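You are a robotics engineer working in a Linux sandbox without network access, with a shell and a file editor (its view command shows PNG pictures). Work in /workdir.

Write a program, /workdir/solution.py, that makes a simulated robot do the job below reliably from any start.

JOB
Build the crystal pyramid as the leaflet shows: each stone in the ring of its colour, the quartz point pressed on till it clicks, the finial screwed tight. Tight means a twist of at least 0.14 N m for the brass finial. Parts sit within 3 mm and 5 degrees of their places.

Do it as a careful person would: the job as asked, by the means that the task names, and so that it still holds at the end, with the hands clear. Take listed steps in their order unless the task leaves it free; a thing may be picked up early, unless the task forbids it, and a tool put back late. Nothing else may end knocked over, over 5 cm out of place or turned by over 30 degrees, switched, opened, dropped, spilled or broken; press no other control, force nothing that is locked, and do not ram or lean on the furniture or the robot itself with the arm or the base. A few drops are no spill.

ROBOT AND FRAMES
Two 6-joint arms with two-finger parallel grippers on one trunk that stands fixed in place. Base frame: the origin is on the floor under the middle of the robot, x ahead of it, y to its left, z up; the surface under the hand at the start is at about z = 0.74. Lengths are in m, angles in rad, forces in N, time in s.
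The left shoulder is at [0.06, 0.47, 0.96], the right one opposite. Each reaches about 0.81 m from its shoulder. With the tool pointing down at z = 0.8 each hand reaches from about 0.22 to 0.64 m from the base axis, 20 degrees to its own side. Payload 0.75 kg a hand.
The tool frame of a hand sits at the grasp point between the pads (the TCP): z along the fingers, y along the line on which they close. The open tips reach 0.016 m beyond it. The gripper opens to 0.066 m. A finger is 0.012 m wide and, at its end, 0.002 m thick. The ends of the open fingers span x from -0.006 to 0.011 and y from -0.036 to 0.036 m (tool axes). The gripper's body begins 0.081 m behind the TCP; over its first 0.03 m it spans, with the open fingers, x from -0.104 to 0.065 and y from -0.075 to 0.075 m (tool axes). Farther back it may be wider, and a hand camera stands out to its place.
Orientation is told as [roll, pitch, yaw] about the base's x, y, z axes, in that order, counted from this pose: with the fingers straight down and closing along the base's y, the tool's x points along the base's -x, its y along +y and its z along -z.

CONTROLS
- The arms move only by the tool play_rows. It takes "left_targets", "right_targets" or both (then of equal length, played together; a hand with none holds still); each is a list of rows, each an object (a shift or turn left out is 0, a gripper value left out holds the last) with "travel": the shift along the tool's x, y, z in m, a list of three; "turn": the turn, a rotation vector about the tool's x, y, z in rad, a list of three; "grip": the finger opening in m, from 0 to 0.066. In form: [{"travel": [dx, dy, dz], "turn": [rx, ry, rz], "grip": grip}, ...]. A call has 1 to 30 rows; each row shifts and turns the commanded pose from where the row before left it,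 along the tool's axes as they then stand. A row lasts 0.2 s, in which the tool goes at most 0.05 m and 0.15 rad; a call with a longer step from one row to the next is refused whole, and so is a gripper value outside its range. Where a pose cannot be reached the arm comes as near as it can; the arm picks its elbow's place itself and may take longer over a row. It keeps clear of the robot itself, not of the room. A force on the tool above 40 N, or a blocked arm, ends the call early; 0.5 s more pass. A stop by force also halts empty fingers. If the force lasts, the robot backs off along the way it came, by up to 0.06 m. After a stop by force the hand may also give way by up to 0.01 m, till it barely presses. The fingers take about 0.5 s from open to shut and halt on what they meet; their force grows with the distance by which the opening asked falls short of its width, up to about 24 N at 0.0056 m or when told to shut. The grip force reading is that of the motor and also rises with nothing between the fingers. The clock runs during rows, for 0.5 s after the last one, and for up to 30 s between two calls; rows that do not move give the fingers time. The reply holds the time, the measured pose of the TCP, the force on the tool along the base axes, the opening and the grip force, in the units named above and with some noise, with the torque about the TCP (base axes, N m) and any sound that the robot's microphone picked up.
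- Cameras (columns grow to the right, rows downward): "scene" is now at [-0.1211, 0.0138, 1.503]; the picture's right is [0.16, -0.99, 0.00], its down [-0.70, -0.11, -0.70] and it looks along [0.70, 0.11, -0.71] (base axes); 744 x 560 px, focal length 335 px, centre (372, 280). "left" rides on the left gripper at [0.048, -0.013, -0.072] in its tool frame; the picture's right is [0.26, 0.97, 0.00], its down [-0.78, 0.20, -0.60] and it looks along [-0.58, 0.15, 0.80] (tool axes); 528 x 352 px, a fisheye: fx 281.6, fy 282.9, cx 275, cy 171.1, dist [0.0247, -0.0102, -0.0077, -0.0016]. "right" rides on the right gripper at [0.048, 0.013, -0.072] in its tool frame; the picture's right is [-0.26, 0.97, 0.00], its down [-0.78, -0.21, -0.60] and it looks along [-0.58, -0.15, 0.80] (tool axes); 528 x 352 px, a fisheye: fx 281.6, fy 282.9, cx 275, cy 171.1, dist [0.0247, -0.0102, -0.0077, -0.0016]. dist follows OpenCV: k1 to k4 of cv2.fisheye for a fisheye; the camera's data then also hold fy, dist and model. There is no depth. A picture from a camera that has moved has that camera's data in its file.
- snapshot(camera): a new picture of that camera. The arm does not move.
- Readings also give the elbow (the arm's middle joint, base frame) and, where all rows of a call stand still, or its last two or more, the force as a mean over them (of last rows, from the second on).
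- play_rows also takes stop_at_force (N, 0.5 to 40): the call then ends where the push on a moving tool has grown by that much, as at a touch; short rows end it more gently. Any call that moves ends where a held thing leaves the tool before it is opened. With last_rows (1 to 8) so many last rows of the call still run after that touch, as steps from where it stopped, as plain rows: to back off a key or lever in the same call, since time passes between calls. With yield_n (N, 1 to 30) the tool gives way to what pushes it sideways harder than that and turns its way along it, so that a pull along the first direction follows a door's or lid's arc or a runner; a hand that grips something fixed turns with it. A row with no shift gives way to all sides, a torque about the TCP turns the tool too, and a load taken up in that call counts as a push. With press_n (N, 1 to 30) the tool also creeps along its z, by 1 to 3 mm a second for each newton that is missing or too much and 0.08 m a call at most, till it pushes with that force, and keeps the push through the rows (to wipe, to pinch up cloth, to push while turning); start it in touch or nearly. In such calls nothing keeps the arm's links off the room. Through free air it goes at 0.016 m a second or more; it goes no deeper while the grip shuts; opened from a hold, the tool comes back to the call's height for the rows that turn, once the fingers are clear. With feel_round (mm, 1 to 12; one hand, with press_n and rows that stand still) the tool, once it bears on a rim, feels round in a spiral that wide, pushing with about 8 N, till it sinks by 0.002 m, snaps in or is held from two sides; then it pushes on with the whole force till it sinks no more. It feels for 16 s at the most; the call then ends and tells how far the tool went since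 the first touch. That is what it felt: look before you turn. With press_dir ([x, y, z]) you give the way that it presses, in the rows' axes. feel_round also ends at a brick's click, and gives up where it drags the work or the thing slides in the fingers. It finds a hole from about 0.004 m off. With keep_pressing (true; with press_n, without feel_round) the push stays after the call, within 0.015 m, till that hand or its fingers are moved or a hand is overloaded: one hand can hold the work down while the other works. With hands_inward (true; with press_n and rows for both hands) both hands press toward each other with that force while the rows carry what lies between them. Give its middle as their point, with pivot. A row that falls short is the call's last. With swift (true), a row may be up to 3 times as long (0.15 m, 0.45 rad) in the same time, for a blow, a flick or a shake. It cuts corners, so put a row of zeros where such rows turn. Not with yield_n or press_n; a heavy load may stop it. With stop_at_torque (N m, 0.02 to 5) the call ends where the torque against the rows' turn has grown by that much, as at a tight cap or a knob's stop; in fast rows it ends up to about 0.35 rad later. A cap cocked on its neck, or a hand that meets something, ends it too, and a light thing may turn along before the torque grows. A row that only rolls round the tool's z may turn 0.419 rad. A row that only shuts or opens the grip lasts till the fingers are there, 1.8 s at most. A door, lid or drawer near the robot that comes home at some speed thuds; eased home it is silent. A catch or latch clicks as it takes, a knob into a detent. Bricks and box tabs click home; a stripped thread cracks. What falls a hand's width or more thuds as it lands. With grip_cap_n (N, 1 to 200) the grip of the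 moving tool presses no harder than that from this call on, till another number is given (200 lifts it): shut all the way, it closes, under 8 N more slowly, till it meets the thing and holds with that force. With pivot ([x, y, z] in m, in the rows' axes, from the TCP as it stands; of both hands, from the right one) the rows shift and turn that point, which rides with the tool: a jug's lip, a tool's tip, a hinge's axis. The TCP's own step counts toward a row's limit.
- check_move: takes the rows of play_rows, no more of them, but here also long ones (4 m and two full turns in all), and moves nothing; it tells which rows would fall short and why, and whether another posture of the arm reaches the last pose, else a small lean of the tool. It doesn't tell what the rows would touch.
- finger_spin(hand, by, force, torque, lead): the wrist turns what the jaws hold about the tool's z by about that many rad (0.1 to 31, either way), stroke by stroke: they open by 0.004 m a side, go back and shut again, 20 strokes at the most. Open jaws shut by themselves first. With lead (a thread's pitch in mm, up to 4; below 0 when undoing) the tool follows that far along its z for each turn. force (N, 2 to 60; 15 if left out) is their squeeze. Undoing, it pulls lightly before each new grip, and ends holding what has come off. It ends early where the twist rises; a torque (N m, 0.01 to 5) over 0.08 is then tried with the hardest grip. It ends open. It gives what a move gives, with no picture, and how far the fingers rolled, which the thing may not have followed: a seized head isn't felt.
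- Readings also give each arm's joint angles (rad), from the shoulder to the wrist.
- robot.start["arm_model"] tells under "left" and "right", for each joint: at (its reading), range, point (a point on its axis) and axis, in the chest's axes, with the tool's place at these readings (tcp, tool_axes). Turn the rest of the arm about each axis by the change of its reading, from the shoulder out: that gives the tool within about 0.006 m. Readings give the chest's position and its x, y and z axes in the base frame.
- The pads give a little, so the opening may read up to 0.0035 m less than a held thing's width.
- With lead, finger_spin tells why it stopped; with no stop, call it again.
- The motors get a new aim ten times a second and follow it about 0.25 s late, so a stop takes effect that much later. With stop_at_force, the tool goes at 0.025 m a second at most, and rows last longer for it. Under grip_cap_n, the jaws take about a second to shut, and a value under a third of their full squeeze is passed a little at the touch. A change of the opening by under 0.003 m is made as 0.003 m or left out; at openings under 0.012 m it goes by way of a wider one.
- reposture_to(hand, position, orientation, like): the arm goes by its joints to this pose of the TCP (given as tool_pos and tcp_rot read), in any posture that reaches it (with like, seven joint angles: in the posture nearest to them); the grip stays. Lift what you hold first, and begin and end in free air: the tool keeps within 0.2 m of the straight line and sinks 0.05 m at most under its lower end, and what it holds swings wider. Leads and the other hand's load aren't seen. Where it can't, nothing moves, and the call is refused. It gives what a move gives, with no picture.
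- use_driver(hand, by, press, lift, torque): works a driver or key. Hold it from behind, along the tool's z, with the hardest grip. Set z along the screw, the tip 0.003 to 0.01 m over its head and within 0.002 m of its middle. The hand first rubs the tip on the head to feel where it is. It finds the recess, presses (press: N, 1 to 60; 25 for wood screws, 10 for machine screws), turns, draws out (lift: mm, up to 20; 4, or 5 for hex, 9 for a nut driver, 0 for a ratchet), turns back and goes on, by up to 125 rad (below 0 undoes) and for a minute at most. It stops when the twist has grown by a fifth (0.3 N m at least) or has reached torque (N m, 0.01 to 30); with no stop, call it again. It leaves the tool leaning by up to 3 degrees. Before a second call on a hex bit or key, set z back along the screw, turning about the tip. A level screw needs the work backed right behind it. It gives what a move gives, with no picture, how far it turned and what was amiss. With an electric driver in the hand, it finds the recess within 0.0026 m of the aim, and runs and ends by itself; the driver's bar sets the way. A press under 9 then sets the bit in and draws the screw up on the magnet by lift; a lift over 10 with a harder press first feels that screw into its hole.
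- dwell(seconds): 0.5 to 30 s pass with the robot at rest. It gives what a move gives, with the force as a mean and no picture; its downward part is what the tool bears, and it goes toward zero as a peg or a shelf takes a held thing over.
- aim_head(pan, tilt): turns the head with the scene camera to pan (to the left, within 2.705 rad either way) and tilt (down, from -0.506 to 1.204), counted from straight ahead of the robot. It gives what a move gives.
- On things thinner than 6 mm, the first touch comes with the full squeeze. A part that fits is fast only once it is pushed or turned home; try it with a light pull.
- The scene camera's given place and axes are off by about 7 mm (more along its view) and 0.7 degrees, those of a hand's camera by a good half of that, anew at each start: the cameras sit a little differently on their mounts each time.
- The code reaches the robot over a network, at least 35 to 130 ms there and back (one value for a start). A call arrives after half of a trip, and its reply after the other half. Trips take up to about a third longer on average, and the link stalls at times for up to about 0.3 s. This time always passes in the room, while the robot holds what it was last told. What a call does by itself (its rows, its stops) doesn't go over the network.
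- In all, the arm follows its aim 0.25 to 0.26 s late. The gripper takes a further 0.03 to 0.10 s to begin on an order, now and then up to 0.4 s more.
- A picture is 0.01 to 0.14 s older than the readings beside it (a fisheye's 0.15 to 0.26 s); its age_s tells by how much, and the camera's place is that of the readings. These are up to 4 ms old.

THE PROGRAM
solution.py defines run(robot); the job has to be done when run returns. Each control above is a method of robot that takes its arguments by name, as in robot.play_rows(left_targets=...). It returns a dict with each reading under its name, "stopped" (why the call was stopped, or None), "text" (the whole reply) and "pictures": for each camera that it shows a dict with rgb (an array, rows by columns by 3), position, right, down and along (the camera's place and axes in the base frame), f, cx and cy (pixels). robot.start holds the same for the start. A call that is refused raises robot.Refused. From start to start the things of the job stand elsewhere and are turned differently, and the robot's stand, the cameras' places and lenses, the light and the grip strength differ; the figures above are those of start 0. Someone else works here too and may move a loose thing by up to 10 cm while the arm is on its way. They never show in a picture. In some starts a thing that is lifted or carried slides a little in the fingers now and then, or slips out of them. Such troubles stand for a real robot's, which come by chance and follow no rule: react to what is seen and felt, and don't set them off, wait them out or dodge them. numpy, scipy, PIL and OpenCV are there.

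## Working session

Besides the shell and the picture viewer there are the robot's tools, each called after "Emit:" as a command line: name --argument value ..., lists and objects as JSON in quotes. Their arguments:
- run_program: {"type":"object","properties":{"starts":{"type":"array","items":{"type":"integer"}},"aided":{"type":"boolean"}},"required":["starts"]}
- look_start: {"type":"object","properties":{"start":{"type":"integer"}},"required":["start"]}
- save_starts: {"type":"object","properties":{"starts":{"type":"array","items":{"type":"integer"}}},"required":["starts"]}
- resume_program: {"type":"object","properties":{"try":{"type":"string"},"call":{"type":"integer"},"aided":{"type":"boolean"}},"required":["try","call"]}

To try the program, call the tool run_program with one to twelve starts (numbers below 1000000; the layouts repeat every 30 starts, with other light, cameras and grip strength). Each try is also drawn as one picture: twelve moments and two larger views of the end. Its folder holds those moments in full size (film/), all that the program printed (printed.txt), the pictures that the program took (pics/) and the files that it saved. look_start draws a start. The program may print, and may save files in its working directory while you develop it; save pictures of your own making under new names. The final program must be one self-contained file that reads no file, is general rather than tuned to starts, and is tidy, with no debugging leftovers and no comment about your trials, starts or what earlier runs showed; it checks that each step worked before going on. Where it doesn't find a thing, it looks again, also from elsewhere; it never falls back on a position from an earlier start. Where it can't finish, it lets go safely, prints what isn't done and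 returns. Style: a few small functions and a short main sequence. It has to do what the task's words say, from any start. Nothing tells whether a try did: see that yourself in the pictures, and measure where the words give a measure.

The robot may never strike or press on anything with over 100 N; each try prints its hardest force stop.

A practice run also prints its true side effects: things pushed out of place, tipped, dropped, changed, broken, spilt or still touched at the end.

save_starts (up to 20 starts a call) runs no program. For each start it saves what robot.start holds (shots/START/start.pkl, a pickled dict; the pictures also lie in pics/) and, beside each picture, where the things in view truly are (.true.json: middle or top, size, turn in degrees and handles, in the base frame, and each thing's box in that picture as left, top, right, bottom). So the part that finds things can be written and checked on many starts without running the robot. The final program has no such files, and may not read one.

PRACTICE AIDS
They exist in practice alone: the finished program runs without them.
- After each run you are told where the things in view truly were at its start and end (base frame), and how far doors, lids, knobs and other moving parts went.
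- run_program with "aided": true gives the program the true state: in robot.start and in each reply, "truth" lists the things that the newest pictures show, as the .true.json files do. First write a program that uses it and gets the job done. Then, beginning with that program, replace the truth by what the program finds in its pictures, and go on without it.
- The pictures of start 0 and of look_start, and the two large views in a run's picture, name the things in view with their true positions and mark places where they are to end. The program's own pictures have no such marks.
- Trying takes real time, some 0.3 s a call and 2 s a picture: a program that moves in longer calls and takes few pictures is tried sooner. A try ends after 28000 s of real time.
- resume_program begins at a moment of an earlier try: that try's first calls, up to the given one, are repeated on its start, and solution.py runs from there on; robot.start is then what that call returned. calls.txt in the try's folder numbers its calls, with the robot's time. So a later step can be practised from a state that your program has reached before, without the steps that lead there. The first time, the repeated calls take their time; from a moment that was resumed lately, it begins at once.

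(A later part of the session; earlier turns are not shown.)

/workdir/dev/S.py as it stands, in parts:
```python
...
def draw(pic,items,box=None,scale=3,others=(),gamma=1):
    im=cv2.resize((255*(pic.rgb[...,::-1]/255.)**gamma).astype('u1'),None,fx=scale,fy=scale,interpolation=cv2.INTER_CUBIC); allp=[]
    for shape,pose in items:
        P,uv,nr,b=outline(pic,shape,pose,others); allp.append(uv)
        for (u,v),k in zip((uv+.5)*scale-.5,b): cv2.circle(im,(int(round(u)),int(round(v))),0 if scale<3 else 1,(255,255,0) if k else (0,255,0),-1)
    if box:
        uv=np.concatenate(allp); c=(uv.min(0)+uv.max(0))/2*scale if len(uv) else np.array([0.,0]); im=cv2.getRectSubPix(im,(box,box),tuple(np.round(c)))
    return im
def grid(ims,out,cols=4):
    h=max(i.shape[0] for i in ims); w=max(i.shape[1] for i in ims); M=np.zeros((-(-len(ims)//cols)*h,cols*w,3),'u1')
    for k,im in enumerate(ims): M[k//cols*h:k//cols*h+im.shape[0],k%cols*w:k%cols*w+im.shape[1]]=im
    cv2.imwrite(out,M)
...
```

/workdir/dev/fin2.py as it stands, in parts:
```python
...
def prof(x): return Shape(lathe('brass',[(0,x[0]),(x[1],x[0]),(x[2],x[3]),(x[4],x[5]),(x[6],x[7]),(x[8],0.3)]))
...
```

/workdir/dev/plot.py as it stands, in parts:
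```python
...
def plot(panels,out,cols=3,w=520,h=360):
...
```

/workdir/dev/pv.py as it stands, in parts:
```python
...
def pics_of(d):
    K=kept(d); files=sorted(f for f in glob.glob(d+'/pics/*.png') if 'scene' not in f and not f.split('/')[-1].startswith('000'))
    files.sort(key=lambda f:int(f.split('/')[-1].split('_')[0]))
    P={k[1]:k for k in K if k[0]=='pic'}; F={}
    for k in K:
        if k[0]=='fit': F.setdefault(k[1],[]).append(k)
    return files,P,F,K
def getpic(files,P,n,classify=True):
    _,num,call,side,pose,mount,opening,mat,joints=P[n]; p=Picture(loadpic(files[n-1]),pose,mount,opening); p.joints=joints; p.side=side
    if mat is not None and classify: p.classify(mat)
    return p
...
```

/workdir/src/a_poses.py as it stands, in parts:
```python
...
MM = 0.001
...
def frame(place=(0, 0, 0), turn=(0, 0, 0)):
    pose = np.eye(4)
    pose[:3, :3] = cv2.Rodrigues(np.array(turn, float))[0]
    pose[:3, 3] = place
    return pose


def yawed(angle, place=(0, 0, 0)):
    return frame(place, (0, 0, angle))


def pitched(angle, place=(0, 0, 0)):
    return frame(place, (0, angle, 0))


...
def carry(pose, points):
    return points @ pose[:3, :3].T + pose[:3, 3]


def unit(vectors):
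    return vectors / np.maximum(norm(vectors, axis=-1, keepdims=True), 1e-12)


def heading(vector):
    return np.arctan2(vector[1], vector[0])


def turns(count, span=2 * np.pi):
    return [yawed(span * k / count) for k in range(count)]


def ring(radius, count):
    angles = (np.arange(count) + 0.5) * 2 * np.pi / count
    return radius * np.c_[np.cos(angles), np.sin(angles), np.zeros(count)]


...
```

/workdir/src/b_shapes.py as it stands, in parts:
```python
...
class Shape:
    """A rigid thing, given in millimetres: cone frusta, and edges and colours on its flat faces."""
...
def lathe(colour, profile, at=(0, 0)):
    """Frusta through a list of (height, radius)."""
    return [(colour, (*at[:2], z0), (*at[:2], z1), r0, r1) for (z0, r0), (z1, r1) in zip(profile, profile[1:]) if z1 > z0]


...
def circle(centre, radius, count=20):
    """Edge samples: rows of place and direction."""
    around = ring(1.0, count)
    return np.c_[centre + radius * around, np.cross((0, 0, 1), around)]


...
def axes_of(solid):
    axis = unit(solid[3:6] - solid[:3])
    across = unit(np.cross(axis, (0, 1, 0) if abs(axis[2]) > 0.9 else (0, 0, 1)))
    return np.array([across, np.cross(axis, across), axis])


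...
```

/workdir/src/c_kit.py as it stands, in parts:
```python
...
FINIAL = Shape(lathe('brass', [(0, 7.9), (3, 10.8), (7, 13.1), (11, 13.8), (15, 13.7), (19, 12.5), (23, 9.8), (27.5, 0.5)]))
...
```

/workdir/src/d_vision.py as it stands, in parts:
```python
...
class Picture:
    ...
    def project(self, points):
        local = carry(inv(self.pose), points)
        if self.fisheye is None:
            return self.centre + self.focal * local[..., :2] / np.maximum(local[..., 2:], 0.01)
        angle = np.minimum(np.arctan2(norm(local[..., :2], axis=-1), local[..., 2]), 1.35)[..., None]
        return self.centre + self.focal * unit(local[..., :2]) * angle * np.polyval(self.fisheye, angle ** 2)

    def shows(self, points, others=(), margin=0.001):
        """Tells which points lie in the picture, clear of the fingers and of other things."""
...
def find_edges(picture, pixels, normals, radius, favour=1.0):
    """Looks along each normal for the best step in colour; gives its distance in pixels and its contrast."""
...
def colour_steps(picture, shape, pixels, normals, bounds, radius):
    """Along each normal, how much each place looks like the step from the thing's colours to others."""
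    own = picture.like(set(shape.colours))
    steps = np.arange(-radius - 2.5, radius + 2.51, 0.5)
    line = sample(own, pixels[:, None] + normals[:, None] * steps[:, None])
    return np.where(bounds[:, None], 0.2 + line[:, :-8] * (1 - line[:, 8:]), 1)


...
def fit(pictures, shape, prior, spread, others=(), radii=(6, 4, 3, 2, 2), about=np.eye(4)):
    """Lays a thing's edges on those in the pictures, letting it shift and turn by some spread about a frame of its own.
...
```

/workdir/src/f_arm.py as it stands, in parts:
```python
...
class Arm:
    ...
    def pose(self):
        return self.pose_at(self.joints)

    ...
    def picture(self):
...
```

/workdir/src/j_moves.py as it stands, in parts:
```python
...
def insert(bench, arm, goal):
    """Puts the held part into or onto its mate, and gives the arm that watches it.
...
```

View /tmp/v.png

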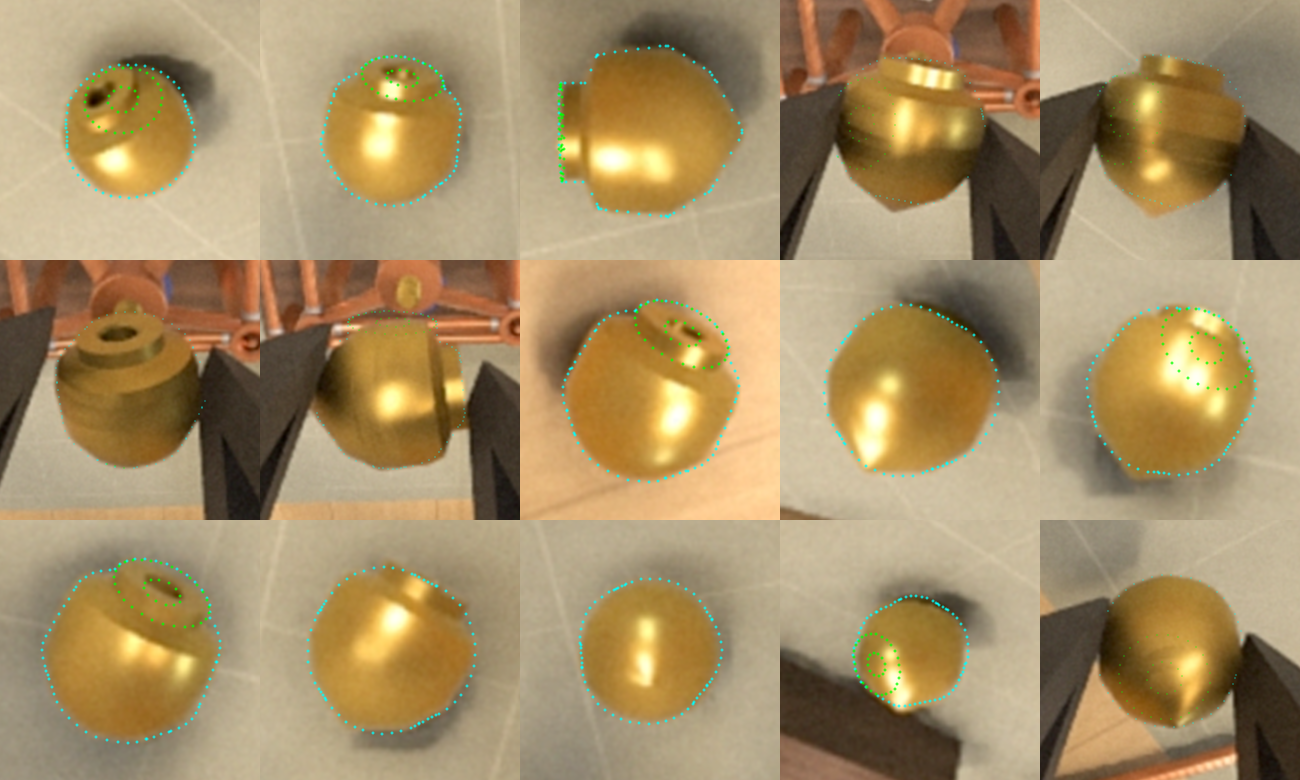

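```bash
cd /workdir && cat > dev/fin4.py <<'EOF'
import sys; sys.path.insert(0,'/workdir/dev')
from pv import *
files,P,F,K=pics_of('/workdir/runs/021_start166'); files=files[len(files)-len(P):]
PROF=np.array([(-1.2,8),(2.8,8),(2.9,10),(4.8,12.5),(15.8,14),(22.8,10),(28.8,0.3)])
def cloud(prof):
    zs=np.unique(np.r_[prof[:,0],np.arange(prof[0,0],prof[-1,0],1.0)])
    return np.concatenate([ring(r,int(6*r)+3)+(0,0,z-13) for z,r in zip(zs,np.interp(zs,*prof.T))])*MM
ways=np.array([np.eye(4)]+[turn@pitched(lean) for lean in np.radians(np.arange(10,180,10)) for turn in turns(int(36*np.sin(lean)))])
N=60
def measure(picture,middle,others=()):
    eye=picture.pose[:3,3]; axes=axes_of(np.r_[eye,middle]); rim=middle+ring(0.0145,N)@axes
    pixels=picture.project(rim); spokes=pixels-picture.project(middle); normals=unit(spokes); scale=norm(spokes,axis=1)/0.0145
    radius=int(0.005*scale.mean())
    misses,contrast=find_edges(picture,pixels,normals,radius,colour_steps(picture,FINIAL,pixels,normals,np.ones(N,bool),radius)**2)
    ok=(contrast>0.06)&picture.shows(rim,others,0.002)
    return 0.0145+misses/scale,ok,axes,norm(middle-eye),pixels+misses[:,None]*normals
def predict(pts,axes,dist,W=ways):
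    local=(pts@(axes@W[:,:3,:3]).transpose(0,2,1)).astype('f4')
    r=np.hypot(local[...,0],local[...,1])/(1+local[...,2]/dist)
    b=(np.arctan2(local[...,1],local[...,0])%(2*np.pi)*N/(2*np.pi)).astype(int)%N
    out=np.zeros((len(W),N)); np.maximum.at(out,(np.arange(len(W))[:,None],b),r); return out
B=np.c_[ring(1,N)[:,:2],np.ones(N)]
def costs(m,ok,pred,s=0.0003):
    d=(m-pred)[:,ok]; A=B[ok]; w=np.ones_like(d)
    for k in range(5):
        x=np.linalg.solve(np.einsum('wi,ia,ib->wab',w,A,A)+1e-3*np.eye(3),((w*d)@A)[...,None])[...,0]; e=d-x@A.T; w=1/(1+(e/s)**2)
    return w.sum(1),x,e
if __name__=='__main__':
    ims=[]; pts=cloud(PROF); KNOB=Shape(lathe('brass',PROF),[circle(np.array([0,0,-1.2]),3,12)]); print(len(pts),len(ways))
    for n in (156,157,141,160,169,184,218,237,106,108,109,158,257,256,44):
        p=getpic(files,P,n); 
        best=max([f for f in F.get(n,F[255]) if f[2]=='FINIAL'] or [f for f in F[255] if f[2]=='FINIAL'],key=lambda f:f[5])
        T=fit([p],FINIAL,best[4],[0.003]*3+[0.01]*3,(),(8,6,4,3))[0]
        c=carry(T,np.array([0,0,0.013])); t=time.time(); m,ok,axes,dist,uv=measure(p,c); s,x,e=costs(m,ok,predict(pts,axes,dist)); o=np.argsort(-s)
        far=[k for k in o if ways[k][:3,2]@ways[o[0]][:3,2]<0.85]
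        show=lambda k:'%.0f:(%d,%d)'%(s[k],np.degrees(np.arccos(ways[k][2,2])),np.degrees(heading(ways[k][:,2])))
        print(n,'%.1fs'%(time.time()-t),ok.sum(),'upright %.0f'%s[0],*map(show,o[:3]),'|',*map(show,far[:4]))
        sc=3 if dist>0.13 else 2; c2=c+x[o[0],:2]@axes[:2]-x[o[0],2]/0.0145*dist*axes[2]
        im=draw(p,[(KNOB,frame(c2)@ways[o[0]]@frame((0,0,-0.013)))],None,sc,gamma=0.8)
        for u in (uv[ok]+.5)*sc-.5: cv2.circle(im,tuple(np.round(u).astype(int).tolist()),1,(0,0,255),-1)
        ims.append(cv2.getRectSubPix(im,(260,260),tuple(np.round(p.project(c)*sc))))
    grid(ims,'/tmp/v.png',5)
EOF
python3 dev/fin4.py
```

```text
2054 405
156 0.1s 60 upright 30 42:(140,-78) 41:(119,-34) 40:(150,-127) | 41:(119,-34) 40:(100,-20) 39:(100,-30) 38:(29,63)
157 0.1s 60 upright 27 37:(169,180) 37:(160,150) 37:(70,174) | 37:(70,174) 36:(119,-23) 36:(150,-21) 36:(140,0)
141 0.1s 60 upright 28 41:(100,-20) 37:(90,-19) 34:(80,-10) | 34:(10,59) 34:(140,-172) 34:(150,-84) 33:(40,62)
160 0.1s 37 upright 18 23:(70,76) 20:(40,78) 19:(80,-102) | 19:(80,-102) 19:(100,61) 19:(29,63) 19:(10,0)
169 0.1s 40 upright 17 31:(59,-58) 24:(70,-54) 22:(40,-62) | 21:(119,-81) 21:(50,-160) 20:(130,160) 20:(50,133)
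184 0.1s 46 upright 28 34:(169,59) 34:(130,93) 33:(29,-63) | 34:(130,93) 33:(29,-63) 33:(119,92) 32:(70,-98)
218 0.1s 39 upright 17 24:(150,105) 24:(59,-127) 23:(140,62) | 24:(59,-127) 23:(19,-120) 23:(10,-59) 23:(80,-10)
237 0.0s 58 upright 28 38:(160,-120) 37:(160,-150) 36:(150,-105) | 35:(100,144) 35:(109,152) 35:(140,156) 35:(130,160)
106 0.1s 60 upright 35 37:(90,-40) 36:(29,-42) 35:(0,0) | 36:(29,-42) 35:(0,0) 35:(50,119) 35:(110,-76)
108 0.1s 60 upright 26 39:(110,-109) 38:(110,76) 36:(90,80) | 38:(110,76) 36:(90,80) 36:(119,81) 36:(100,82)
109 0.1s 60 upright 24 40:(169,180) 36:(140,93) 36:(169,119) | 36:(140,93) 35:(130,93) 35:(19,90) 34:(100,72)
158 0.1s 60 upright 29 33:(19,-90) 33:(160,0) 33:(160,-30) | 33:(160,0) 33:(160,-30) 32:(150,0) 32:(19,59)
257 0.1s 60 upright 42 43:(150,-21) 43:(29,-169) 43:(40,-156) | 43:(29,-169) 43:(40,-156) 42:(19,150) 42:(19,180)
256 0.1s 60 upright 36 38:(50,-53) 36:(70,-54) 36:(0,0) | 36:(0,0) 34:(10,119) 34:(10,0) 34:(19,-30)
44 0.1s 40 upright 23 34:(119,162) 32:(169,180) 32:(19,90) | 32:(169,180) 32:(19,90) 31:(160,180) 31:(169,-120)
```

View /tmp/v.png

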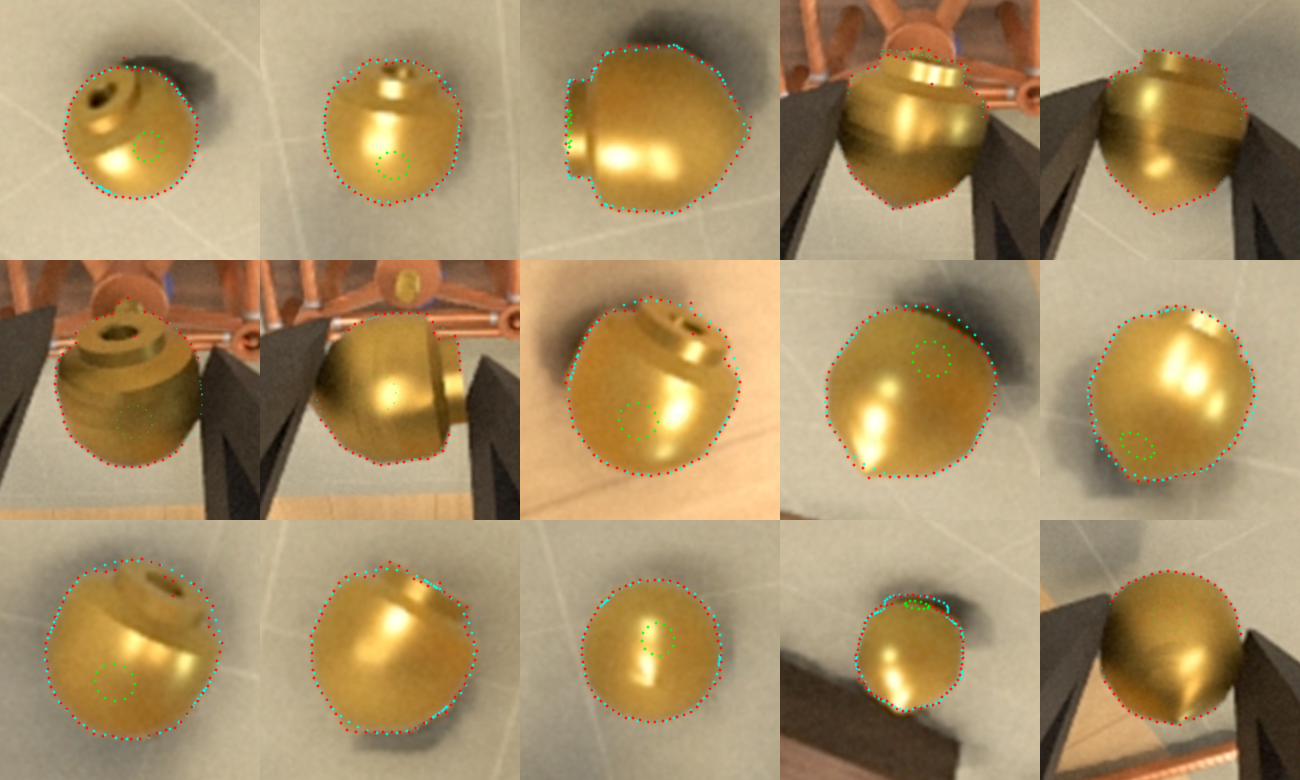

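```bash
cd /workdir && cat > dev/fin5.py <<'EOF'
import sys; sys.path.insert(0,'/workdir/dev')
from fin4 import *
AL=np.radians(np.arange(-50,51,2.0))[:,None]
def polar(prof):
    prof=np.r_[[(prof[0,0],0)],prof]; k=np.linspace(0,len(prof)-1,300); pts=np.c_[np.interp(k,range(len(prof)),prof[:,0])-13,np.interp(k,range(len(prof)),prof[:,1])]*MM
    return unit(pts)[:,0],norm(pts,axis=1)
def pred2(pol,axes,dist,D):
    rays=(ring(1,N)@axes)[:,None]*np.cos(AL)+axes[2]*np.sin(AL)
    reach=np.interp(rays@D.T,*pol); return (reach*np.cos(AL)/(1+reach*np.sin(AL)/dist)).max(1).T
def P_(x): return np.array([(x[0],x[1]),(x[2],x[1]),(x[2],x[3]),(x[4],x[5]),(x[6],13.95),(x[7],x[8]),(x[9],0.0)])
x0=np.array([-2,8,2.8,10,4.8,12.5,15.8,22.8,10,28.8])
def dirn(a): return (yawed(a[1])@pitched(a[0]))[:3,2]
data=[]
for n in (156,157,141,160,169,184,218,237,106,108,109,158,257,256,44):
    p=getpic(files,P,n); best=max([f for f in F.get(n,F[255]) if f[2]=='FINIAL'] or [f for f in F[255] if f[2]=='FINIAL'],key=lambda f:f[5])
    T=fit([p],FINIAL,best[4],[0.003]*3+[0.01]*3,(),(8,6,4,3))[0]; c=carry(T,np.array([0,0,0.013])); data.append((n,p,c,*measure(p,c)))
def report(x):
    best={}
    for n,p,c,m,ok,axes,dist,uv in data:
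        s,xx,e=costs(m,ok,pred2(polar(P_(x)),axes,dist,ways[:,:3,2]),0.0002); o=np.argsort(-s); far=[k for k in o if ways[k][:3,2]@ways[o[0]][:3,2]<0.85]
        show=lambda k:'%.0f:(%d,%d)'%(s[k],np.degrees(np.arccos(ways[k][2,2])),np.degrees(heading(ways[k][:,2])))
        print(n,ok.sum(),'upright %.0f'%s[0],*map(show,o[:3]),'|',*map(show,far[:4])); best[n]=(np.arccos(ways[o[0]][2,2]),heading(ways[o[0]][:,2]))
    return best
if __name__=='__main__':
    b=report(x0); use=[d for d in data if d[0] in (141,160,169,218,237,108,109,158)]
    def res(v):
        pol=polar(P_(v[:10])); out=[]
        for k,(n,p,c,m,ok,axes,dist,uv) in enumerate(use):
            a=v[10+5*k:15+5*k]; out.append(((m-pred2(pol,axes,dist,dirn(a)[None])[0])*1e3-B@a[2:])[ok])
        return np.concatenate(out+[(v[:10]-x0)*0.1])
    v=np.r_[x0,np.concatenate([np.r_[b[d[0]],0,0,0] for d in use])]
    r=least_squares(res,v,loss='cauchy',f_scale=0.2,diff_step=None,max_nfev=30); print(r.x[:10],np.median(np.abs(r.fun))); print(r.x[10:].reshape(-1,5)*(57.3,57.3,1,1,1))
    report(r.x[:10])
EOF
python3 dev/fin5.py
```

```text
156 60 upright 24 36:(140,-78) 34:(119,-34) 33:(150,-84) | 34:(119,-34) 33:(29,63) 33:(70,163) 32:(80,154)
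157 60 upright 20 32:(169,180) 30:(169,0) 30:(150,-21) | 30:(150,-21) 30:(19,-59) 29:(140,-15) 29:(59,174)
141 60 upright 22 28:(150,-127) 28:(80,-10) 28:(150,-84) | 28:(80,-10) 28:(19,59) 28:(10,59) 28:(29,84)
160 37 upright 14 19:(70,76) 17:(29,63) 16:(80,-102) | 17:(29,63) 16:(80,-102) 16:(50,-106) 16:(40,-109)
169 40 upright 14 20:(40,-62) 20:(59,-58) 17:(70,-65) | 17:(50,133) 17:(169,59) 17:(50,-160) 17:(50,40)
184 46 upright 24 30:(169,59) 29:(130,93) 29:(29,-63) | 29:(130,93) 29:(29,-63) 28:(119,92) 27:(70,-98)
218 39 upright 13 21:(59,-127) 20:(29,0) 20:(150,105) | 20:(29,0) 20:(150,105) 20:(90,0) 20:(140,62)
237 58 upright 21 31:(160,-120) 31:(160,-150) 29:(19,119) | 29:(19,119) 29:(140,156) 29:(130,160) 28:(40,31)
106 60 upright 25 31:(29,-42) 29:(90,-40) 28:(100,-41) | 29:(90,-40) 28:(100,-41) 28:(150,-42) 28:(60,127)
108 60 upright 21 30:(169,59) 29:(119,-92) 29:(110,-109) | 29:(119,-92) 29:(110,-109) 29:(100,-113) 28:(59,69)
109 60 upright 19 34:(169,180) 31:(140,93) 29:(19,90) | 31:(140,93) 29:(19,90) 29:(130,93) 28:(130,80)
158 60 upright 23 27:(19,-90) 27:(160,0) 27:(150,0) | 27:(160,0) 27:(150,0) 26:(160,-30) 26:(140,-62)
257 60 upright 36 37:(150,-21) 36:(0,0) 36:(19,180) | 36:(0,0) 36:(19,180) 35:(29,-169) 35:(19,150)
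256 60 upright 29 31:(80,-51) 30:(29,-42) 30:(40,-46) | 30:(29,-42) 30:(40,-46) 29:(0,0) 27:(19,90)
44 40 upright 19 30:(119,162) 28:(169,180) 27:(160,180) | 28:(169,180) 27:(160,180) 27:(19,59) 27:(19,90)
[-0.4   7.91  3.31  9.47  5.33 12.74 16.04 22.23  9.73 28.99] 0.16930862078798328
[[ 155.26 -124.86    0.07   -0.27    0.1 ]
 [  75.31   75.82   -0.03   -0.15    0.44]
 [  40.59  -64.07    0.06   -0.47    0.08]
 [  35.03 -118.88    0.07    0.26    0.04]
 [ 158.65 -122.86   -0.67    0.7    -0.08]
 [ 178.21   62.04    0.01   -0.36   -0.22]
 [ 170.32  173.48   -0.14    0.64   -0.15]
 [  22.49  -92.62    0.1     0.06   -0.15]]
156 60 upright 25 37:(119,-34) 36:(90,-10) 36:(140,-78) | 36:(90,-10) 36:(140,-78) 35:(90,-19) 34:(140,-140)
157 60 upright 20 32:(169,0) 30:(140,-15) 29:(100,-20) | 29:(100,-20) 29:(90,-10) 29:(90,-19) 28:(110,-21)
141 60 upright 22 36:(100,-20) 34:(80,-10) 29:(110,-21) | 28:(10,59) 28:(150,-127) 28:(119,-104) 27:(140,-62)
160 37 upright 14 22:(70,76) 19:(80,72) 18:(110,119) | 18:(110,119) 17:(119,116) 16:(29,63) 16:(40,-172)
169 40 upright 12 29:(59,-58) 23:(70,-54) 21:(80,-61) | 21:(50,-160) 19:(50,40) 19:(40,-172) 19:(119,-92)
184 46 upright 25 30:(119,92) 28:(130,93) 28:(70,-98) | 28:(70,-98) 27:(160,59) 27:(29,-63) 27:(169,59)
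218 39 upright 16 22:(90,10) 20:(140,62) 20:(150,105) | 20:(140,62) 20:(150,105) 20:(119,23) 20:(80,82)
237 58 upright 23 32:(90,140) 30:(160,-120) 30:(160,-150) | 30:(160,-120) 30:(160,-150) 29:(130,160) 28:(140,156)
106 60 upright 34 34:(0,0) 30:(90,-40) 30:(10,-59) | 30:(90,-40) 30:(50,106) 29:(130,-40) 28:(100,-41)
108 60 upright 22 36:(90,80) 31:(140,78) 30:(80,72) | 31:(140,78) 29:(40,-125) 29:(169,59) 28:(40,-78)
109 60 upright 20 34:(169,180) 33:(100,82) 33:(90,80) | 33:(100,82) 33:(90,80) 31:(140,93) 28:(130,93)
158 60 upright 23 27:(110,21) 27:(19,-90) 27:(119,-58) | 27:(19,-90) 27:(119,-58) 27:(169,119) 27:(80,-10)
257 60 upright 38 38:(0,0) 37:(150,-21) 36:(29,-169) | 37:(150,-21) 35:(40,-156) 34:(50,-160) 34:(140,-15)
256 60 upright 30 30:(0,0) 27:(70,-54) 27:(80,72) | 27:(70,-54) 27:(80,72) 27:(50,133) 26:(100,-61)
44 40 upright 19 29:(119,162) 29:(169,180) 28:(19,119) | 29:(169,180) 28:(19,119) 28:(19,90) 28:(169,0)
```

```bash
cd /workdir && cat > dev/fin6.py <<'EOF'
import sys; sys.path.insert(0,'/workdir/dev')
from fin5 import *
TRUE={156:(100,-20),157:(100,-20),141:(100,-20),160:(72,76),169:(60,-58),237:(100,144),108:(100,80),109:(100,80),218:(90,10)}
def rep(x,sc):
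    tot=0
    for n,p,c,m,ok,axes,dist,uv in data:
        s,xx,e=costs(m,ok,pred2(polar(P_(x)),axes,dist,ways[:,:3,2]),sc); s=np.log1p((e/sc)**2).sum(1)*(sc*1e3)**2
        o=np.argsort(s); far=[k for k in o if ways[k][:3,2]@ways[o[0]][:3,2]<0.85]
        show=lambda k:'%.1f:(%d,%d)'%(s[k],np.degrees(np.arccos(ways[k][2,2])),np.degrees(heading(ways[k][:,2])))
        print(n,ok.sum(),TRUE.get(n,''),'upright %.1f'%s[0],*map(show,o[:3]),'|',*map(show,far[:4]))
use=[d for d in data if d[0] in TRUE]
def res(v):
    pol=polar(P_(v[:10])); out=[]
    for k,(n,p,c,m,ok,axes,dist,uv) in enumerate(use):
        a=v[10+5*k:15+5*k]; pts=(m*1e3)[:,None]*ring(1,N)[:,:2]-a[2:4]; ang=np.arctan2(pts[:,1],pts[:,0])
        rays=(np.c_[np.cos(ang),np.sin(ang),0*ang]@axes)[:,None]*np.cos(AL)+axes[2]*np.sin(AL); reach=np.interp(rays@dirn(a),*pol)
        out.append((norm(pts,axis=1)-a[4]-1e3*(reach*np.cos(AL[:,0])/(1+reach*np.sin(AL[:,0])/dist)).max(1))[ok])
    return np.concatenate(out+[(v[:10]-x0)*0.05])
x0=np.array([-1.2,8,2.8,10,4.8,12.5,15.8,22.8,10,28.8])
v=np.r_[x0,np.concatenate([np.r_[np.radians(TRUE[d[0]]),0,0,0] for d in use])]
r=least_squares(res,v,loss='cauchy',f_scale=0.4,max_nfev=40); print(r.x[:10],np.median(np.abs(r.fun))); print(r.x[10:].reshape(-1,5)*(57.3,57.3,1,1,1))
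rep(r.x[:10],0.0008)
EOF
python3 dev/fin6.py
```

```text
[-0.37  8.07  3.2   9.78  5.38 13.06 15.71 22.87 10.35 29.55] 0.1595457691776403
[[109.2  -27.08  -0.65  -0.94  -0.15]
 [136.87 -12.69   0.46   0.06  -0.17]
 [ 26.54   8.17   0.33  -0.06  -0.18]
 [ 73.84  76.06  -0.1    0.24   0.02]
 [ 84.75 -57.05   0.11  -0.26  -0.33]
 [ 90.17   5.44  -0.12   0.36   0.25]
 [ 99.22 141.89   0.12  -0.02  -0.32]
 [148.27  77.99   0.1   -0.95  -0.42]
 [ 91.92  78.8    0.1   -0.39  -0.33]]
156 60 (100, -20) upright 13.9 3.7:(119,-34) 4.3:(90,-19) 4.4:(140,-62) | 4.3:(90,-19) 4.4:(140,-78) 4.6:(150,-127) 4.7:(140,-125)
157 60 (100, -20) upright 11.3 6.4:(169,0) 6.5:(100,-10) 6.5:(90,-19) | 6.5:(100,-10) 6.5:(90,-19) 6.7:(90,-10) 6.9:(110,-10)
141 60 (100, -20) upright 16.1 3.7:(100,-20) 5.4:(80,-10) 5.8:(90,-19) | 10.2:(130,-40) 10.4:(70,0) 10.4:(130,-173) 10.6:(150,-148)
160 37 (72, 76) upright 11.2 7.3:(70,76) 8.8:(150,148) 9.2:(60,-104) | 8.8:(150,148) 9.2:(60,-104) 9.3:(160,-120) 9.5:(29,-127)
169 40 (60, -58) upright 10.6 1.0:(59,-58) 4.5:(70,-54) 6.1:(40,-62) | 7.7:(150,21) 8.0:(100,-51) 8.3:(160,-120) 8.6:(119,-23)
184 46  upright 9.1 6.8:(70,-98) 7.0:(160,59) 7.0:(160,-59) | 7.0:(160,59) 7.0:(160,-59) 7.2:(119,92) 7.3:(130,93)
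218 39 (90, 10) upright 9.4 4.1:(90,10) 5.6:(100,10) 5.9:(80,0) | 6.5:(90,-109) 6.8:(80,-102) 7.0:(160,-150) 7.1:(10,-59)
237 58 (100, 144) upright 12.4 5.4:(90,140) 6.0:(100,144) 7.5:(80,133) | 8.4:(160,-120) 8.4:(150,-84) 8.5:(160,-150) 8.7:(130,160)
106 60  upright 7.1 7.1:(0,0) 7.5:(80,-41) 7.9:(70,-32) | 7.5:(80,-41) 7.9:(70,-32) 8.1:(130,-40) 8.1:(90,-40)
108 60 (100, 80) upright 13.0 3.0:(90,80) 5.0:(140,78) 5.2:(100,82) | 5.0:(140,78) 6.6:(150,84) 6.8:(130,80) 7.9:(110,-98)
109 60 (100, 80) upright 12.5 6.9:(90,80) 8.3:(100,82) 9.6:(169,180) | 9.6:(169,180) 9.6:(140,93) 9.9:(150,-127) 10.0:(169,119)
158 60  upright 12.7 8.6:(90,-10) 8.7:(90,-19) 9.5:(100,-10) | 10.1:(19,-90) 10.6:(29,169) 10.7:(19,59) 11.2:(10,59)
257 60  upright 2.1 2.1:(0,0) 2.9:(29,-169) 3.5:(10,0) | 4.0:(169,0) 4.1:(150,-21) 4.1:(40,-172) 4.2:(140,-15)
256 60  upright 7.2 7.2:(0,0) 7.7:(70,-54) 8.5:(59,-58) | 7.7:(70,-54) 8.5:(59,-58) 10.0:(140,-62) 10.0:(160,-120)
44 40  upright 5.0 1.1:(19,119) 1.3:(119,162) 1.3:(19,90) | 1.3:(119,162) 1.3:(160,180) 1.3:(169,180) 1.9:(130,173)
```

```bash
cd /workdir && cat > dev/fin7.py <<'EOF'
import sys; sys.path.insert(0,'/workdir/dev')
from fin5 import *
from plot import plot
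x=np.array([-1.2,8,2.8,10,4.8,12.5,15.8,22.8,10,28.8])
T={141:(100,-20),169:(60,-58),237:(95,142),108:(90,80),109:(90,80),158:(90,-15),106:(0,0),257:(0,0),256:(0,0)}
out=[]
for n,p,c,m,ok,axes,dist,uv in data:
    if n in T:
        pr=pred2(polar(P_(x)),axes,dist,dirn(np.radians(T[n]))[None]); s,xx,e=costs(m,ok,pr,0.0008)
        out.append((str(n),[(np.arange(N)[ok],(m-B@xx[0])[ok]*1e3),(np.arange(N),pr[0]*1e3)]))
plot(out,'/tmp/v.png')
EOF
python3 dev/fin7.py
```

```text
(no output)
```

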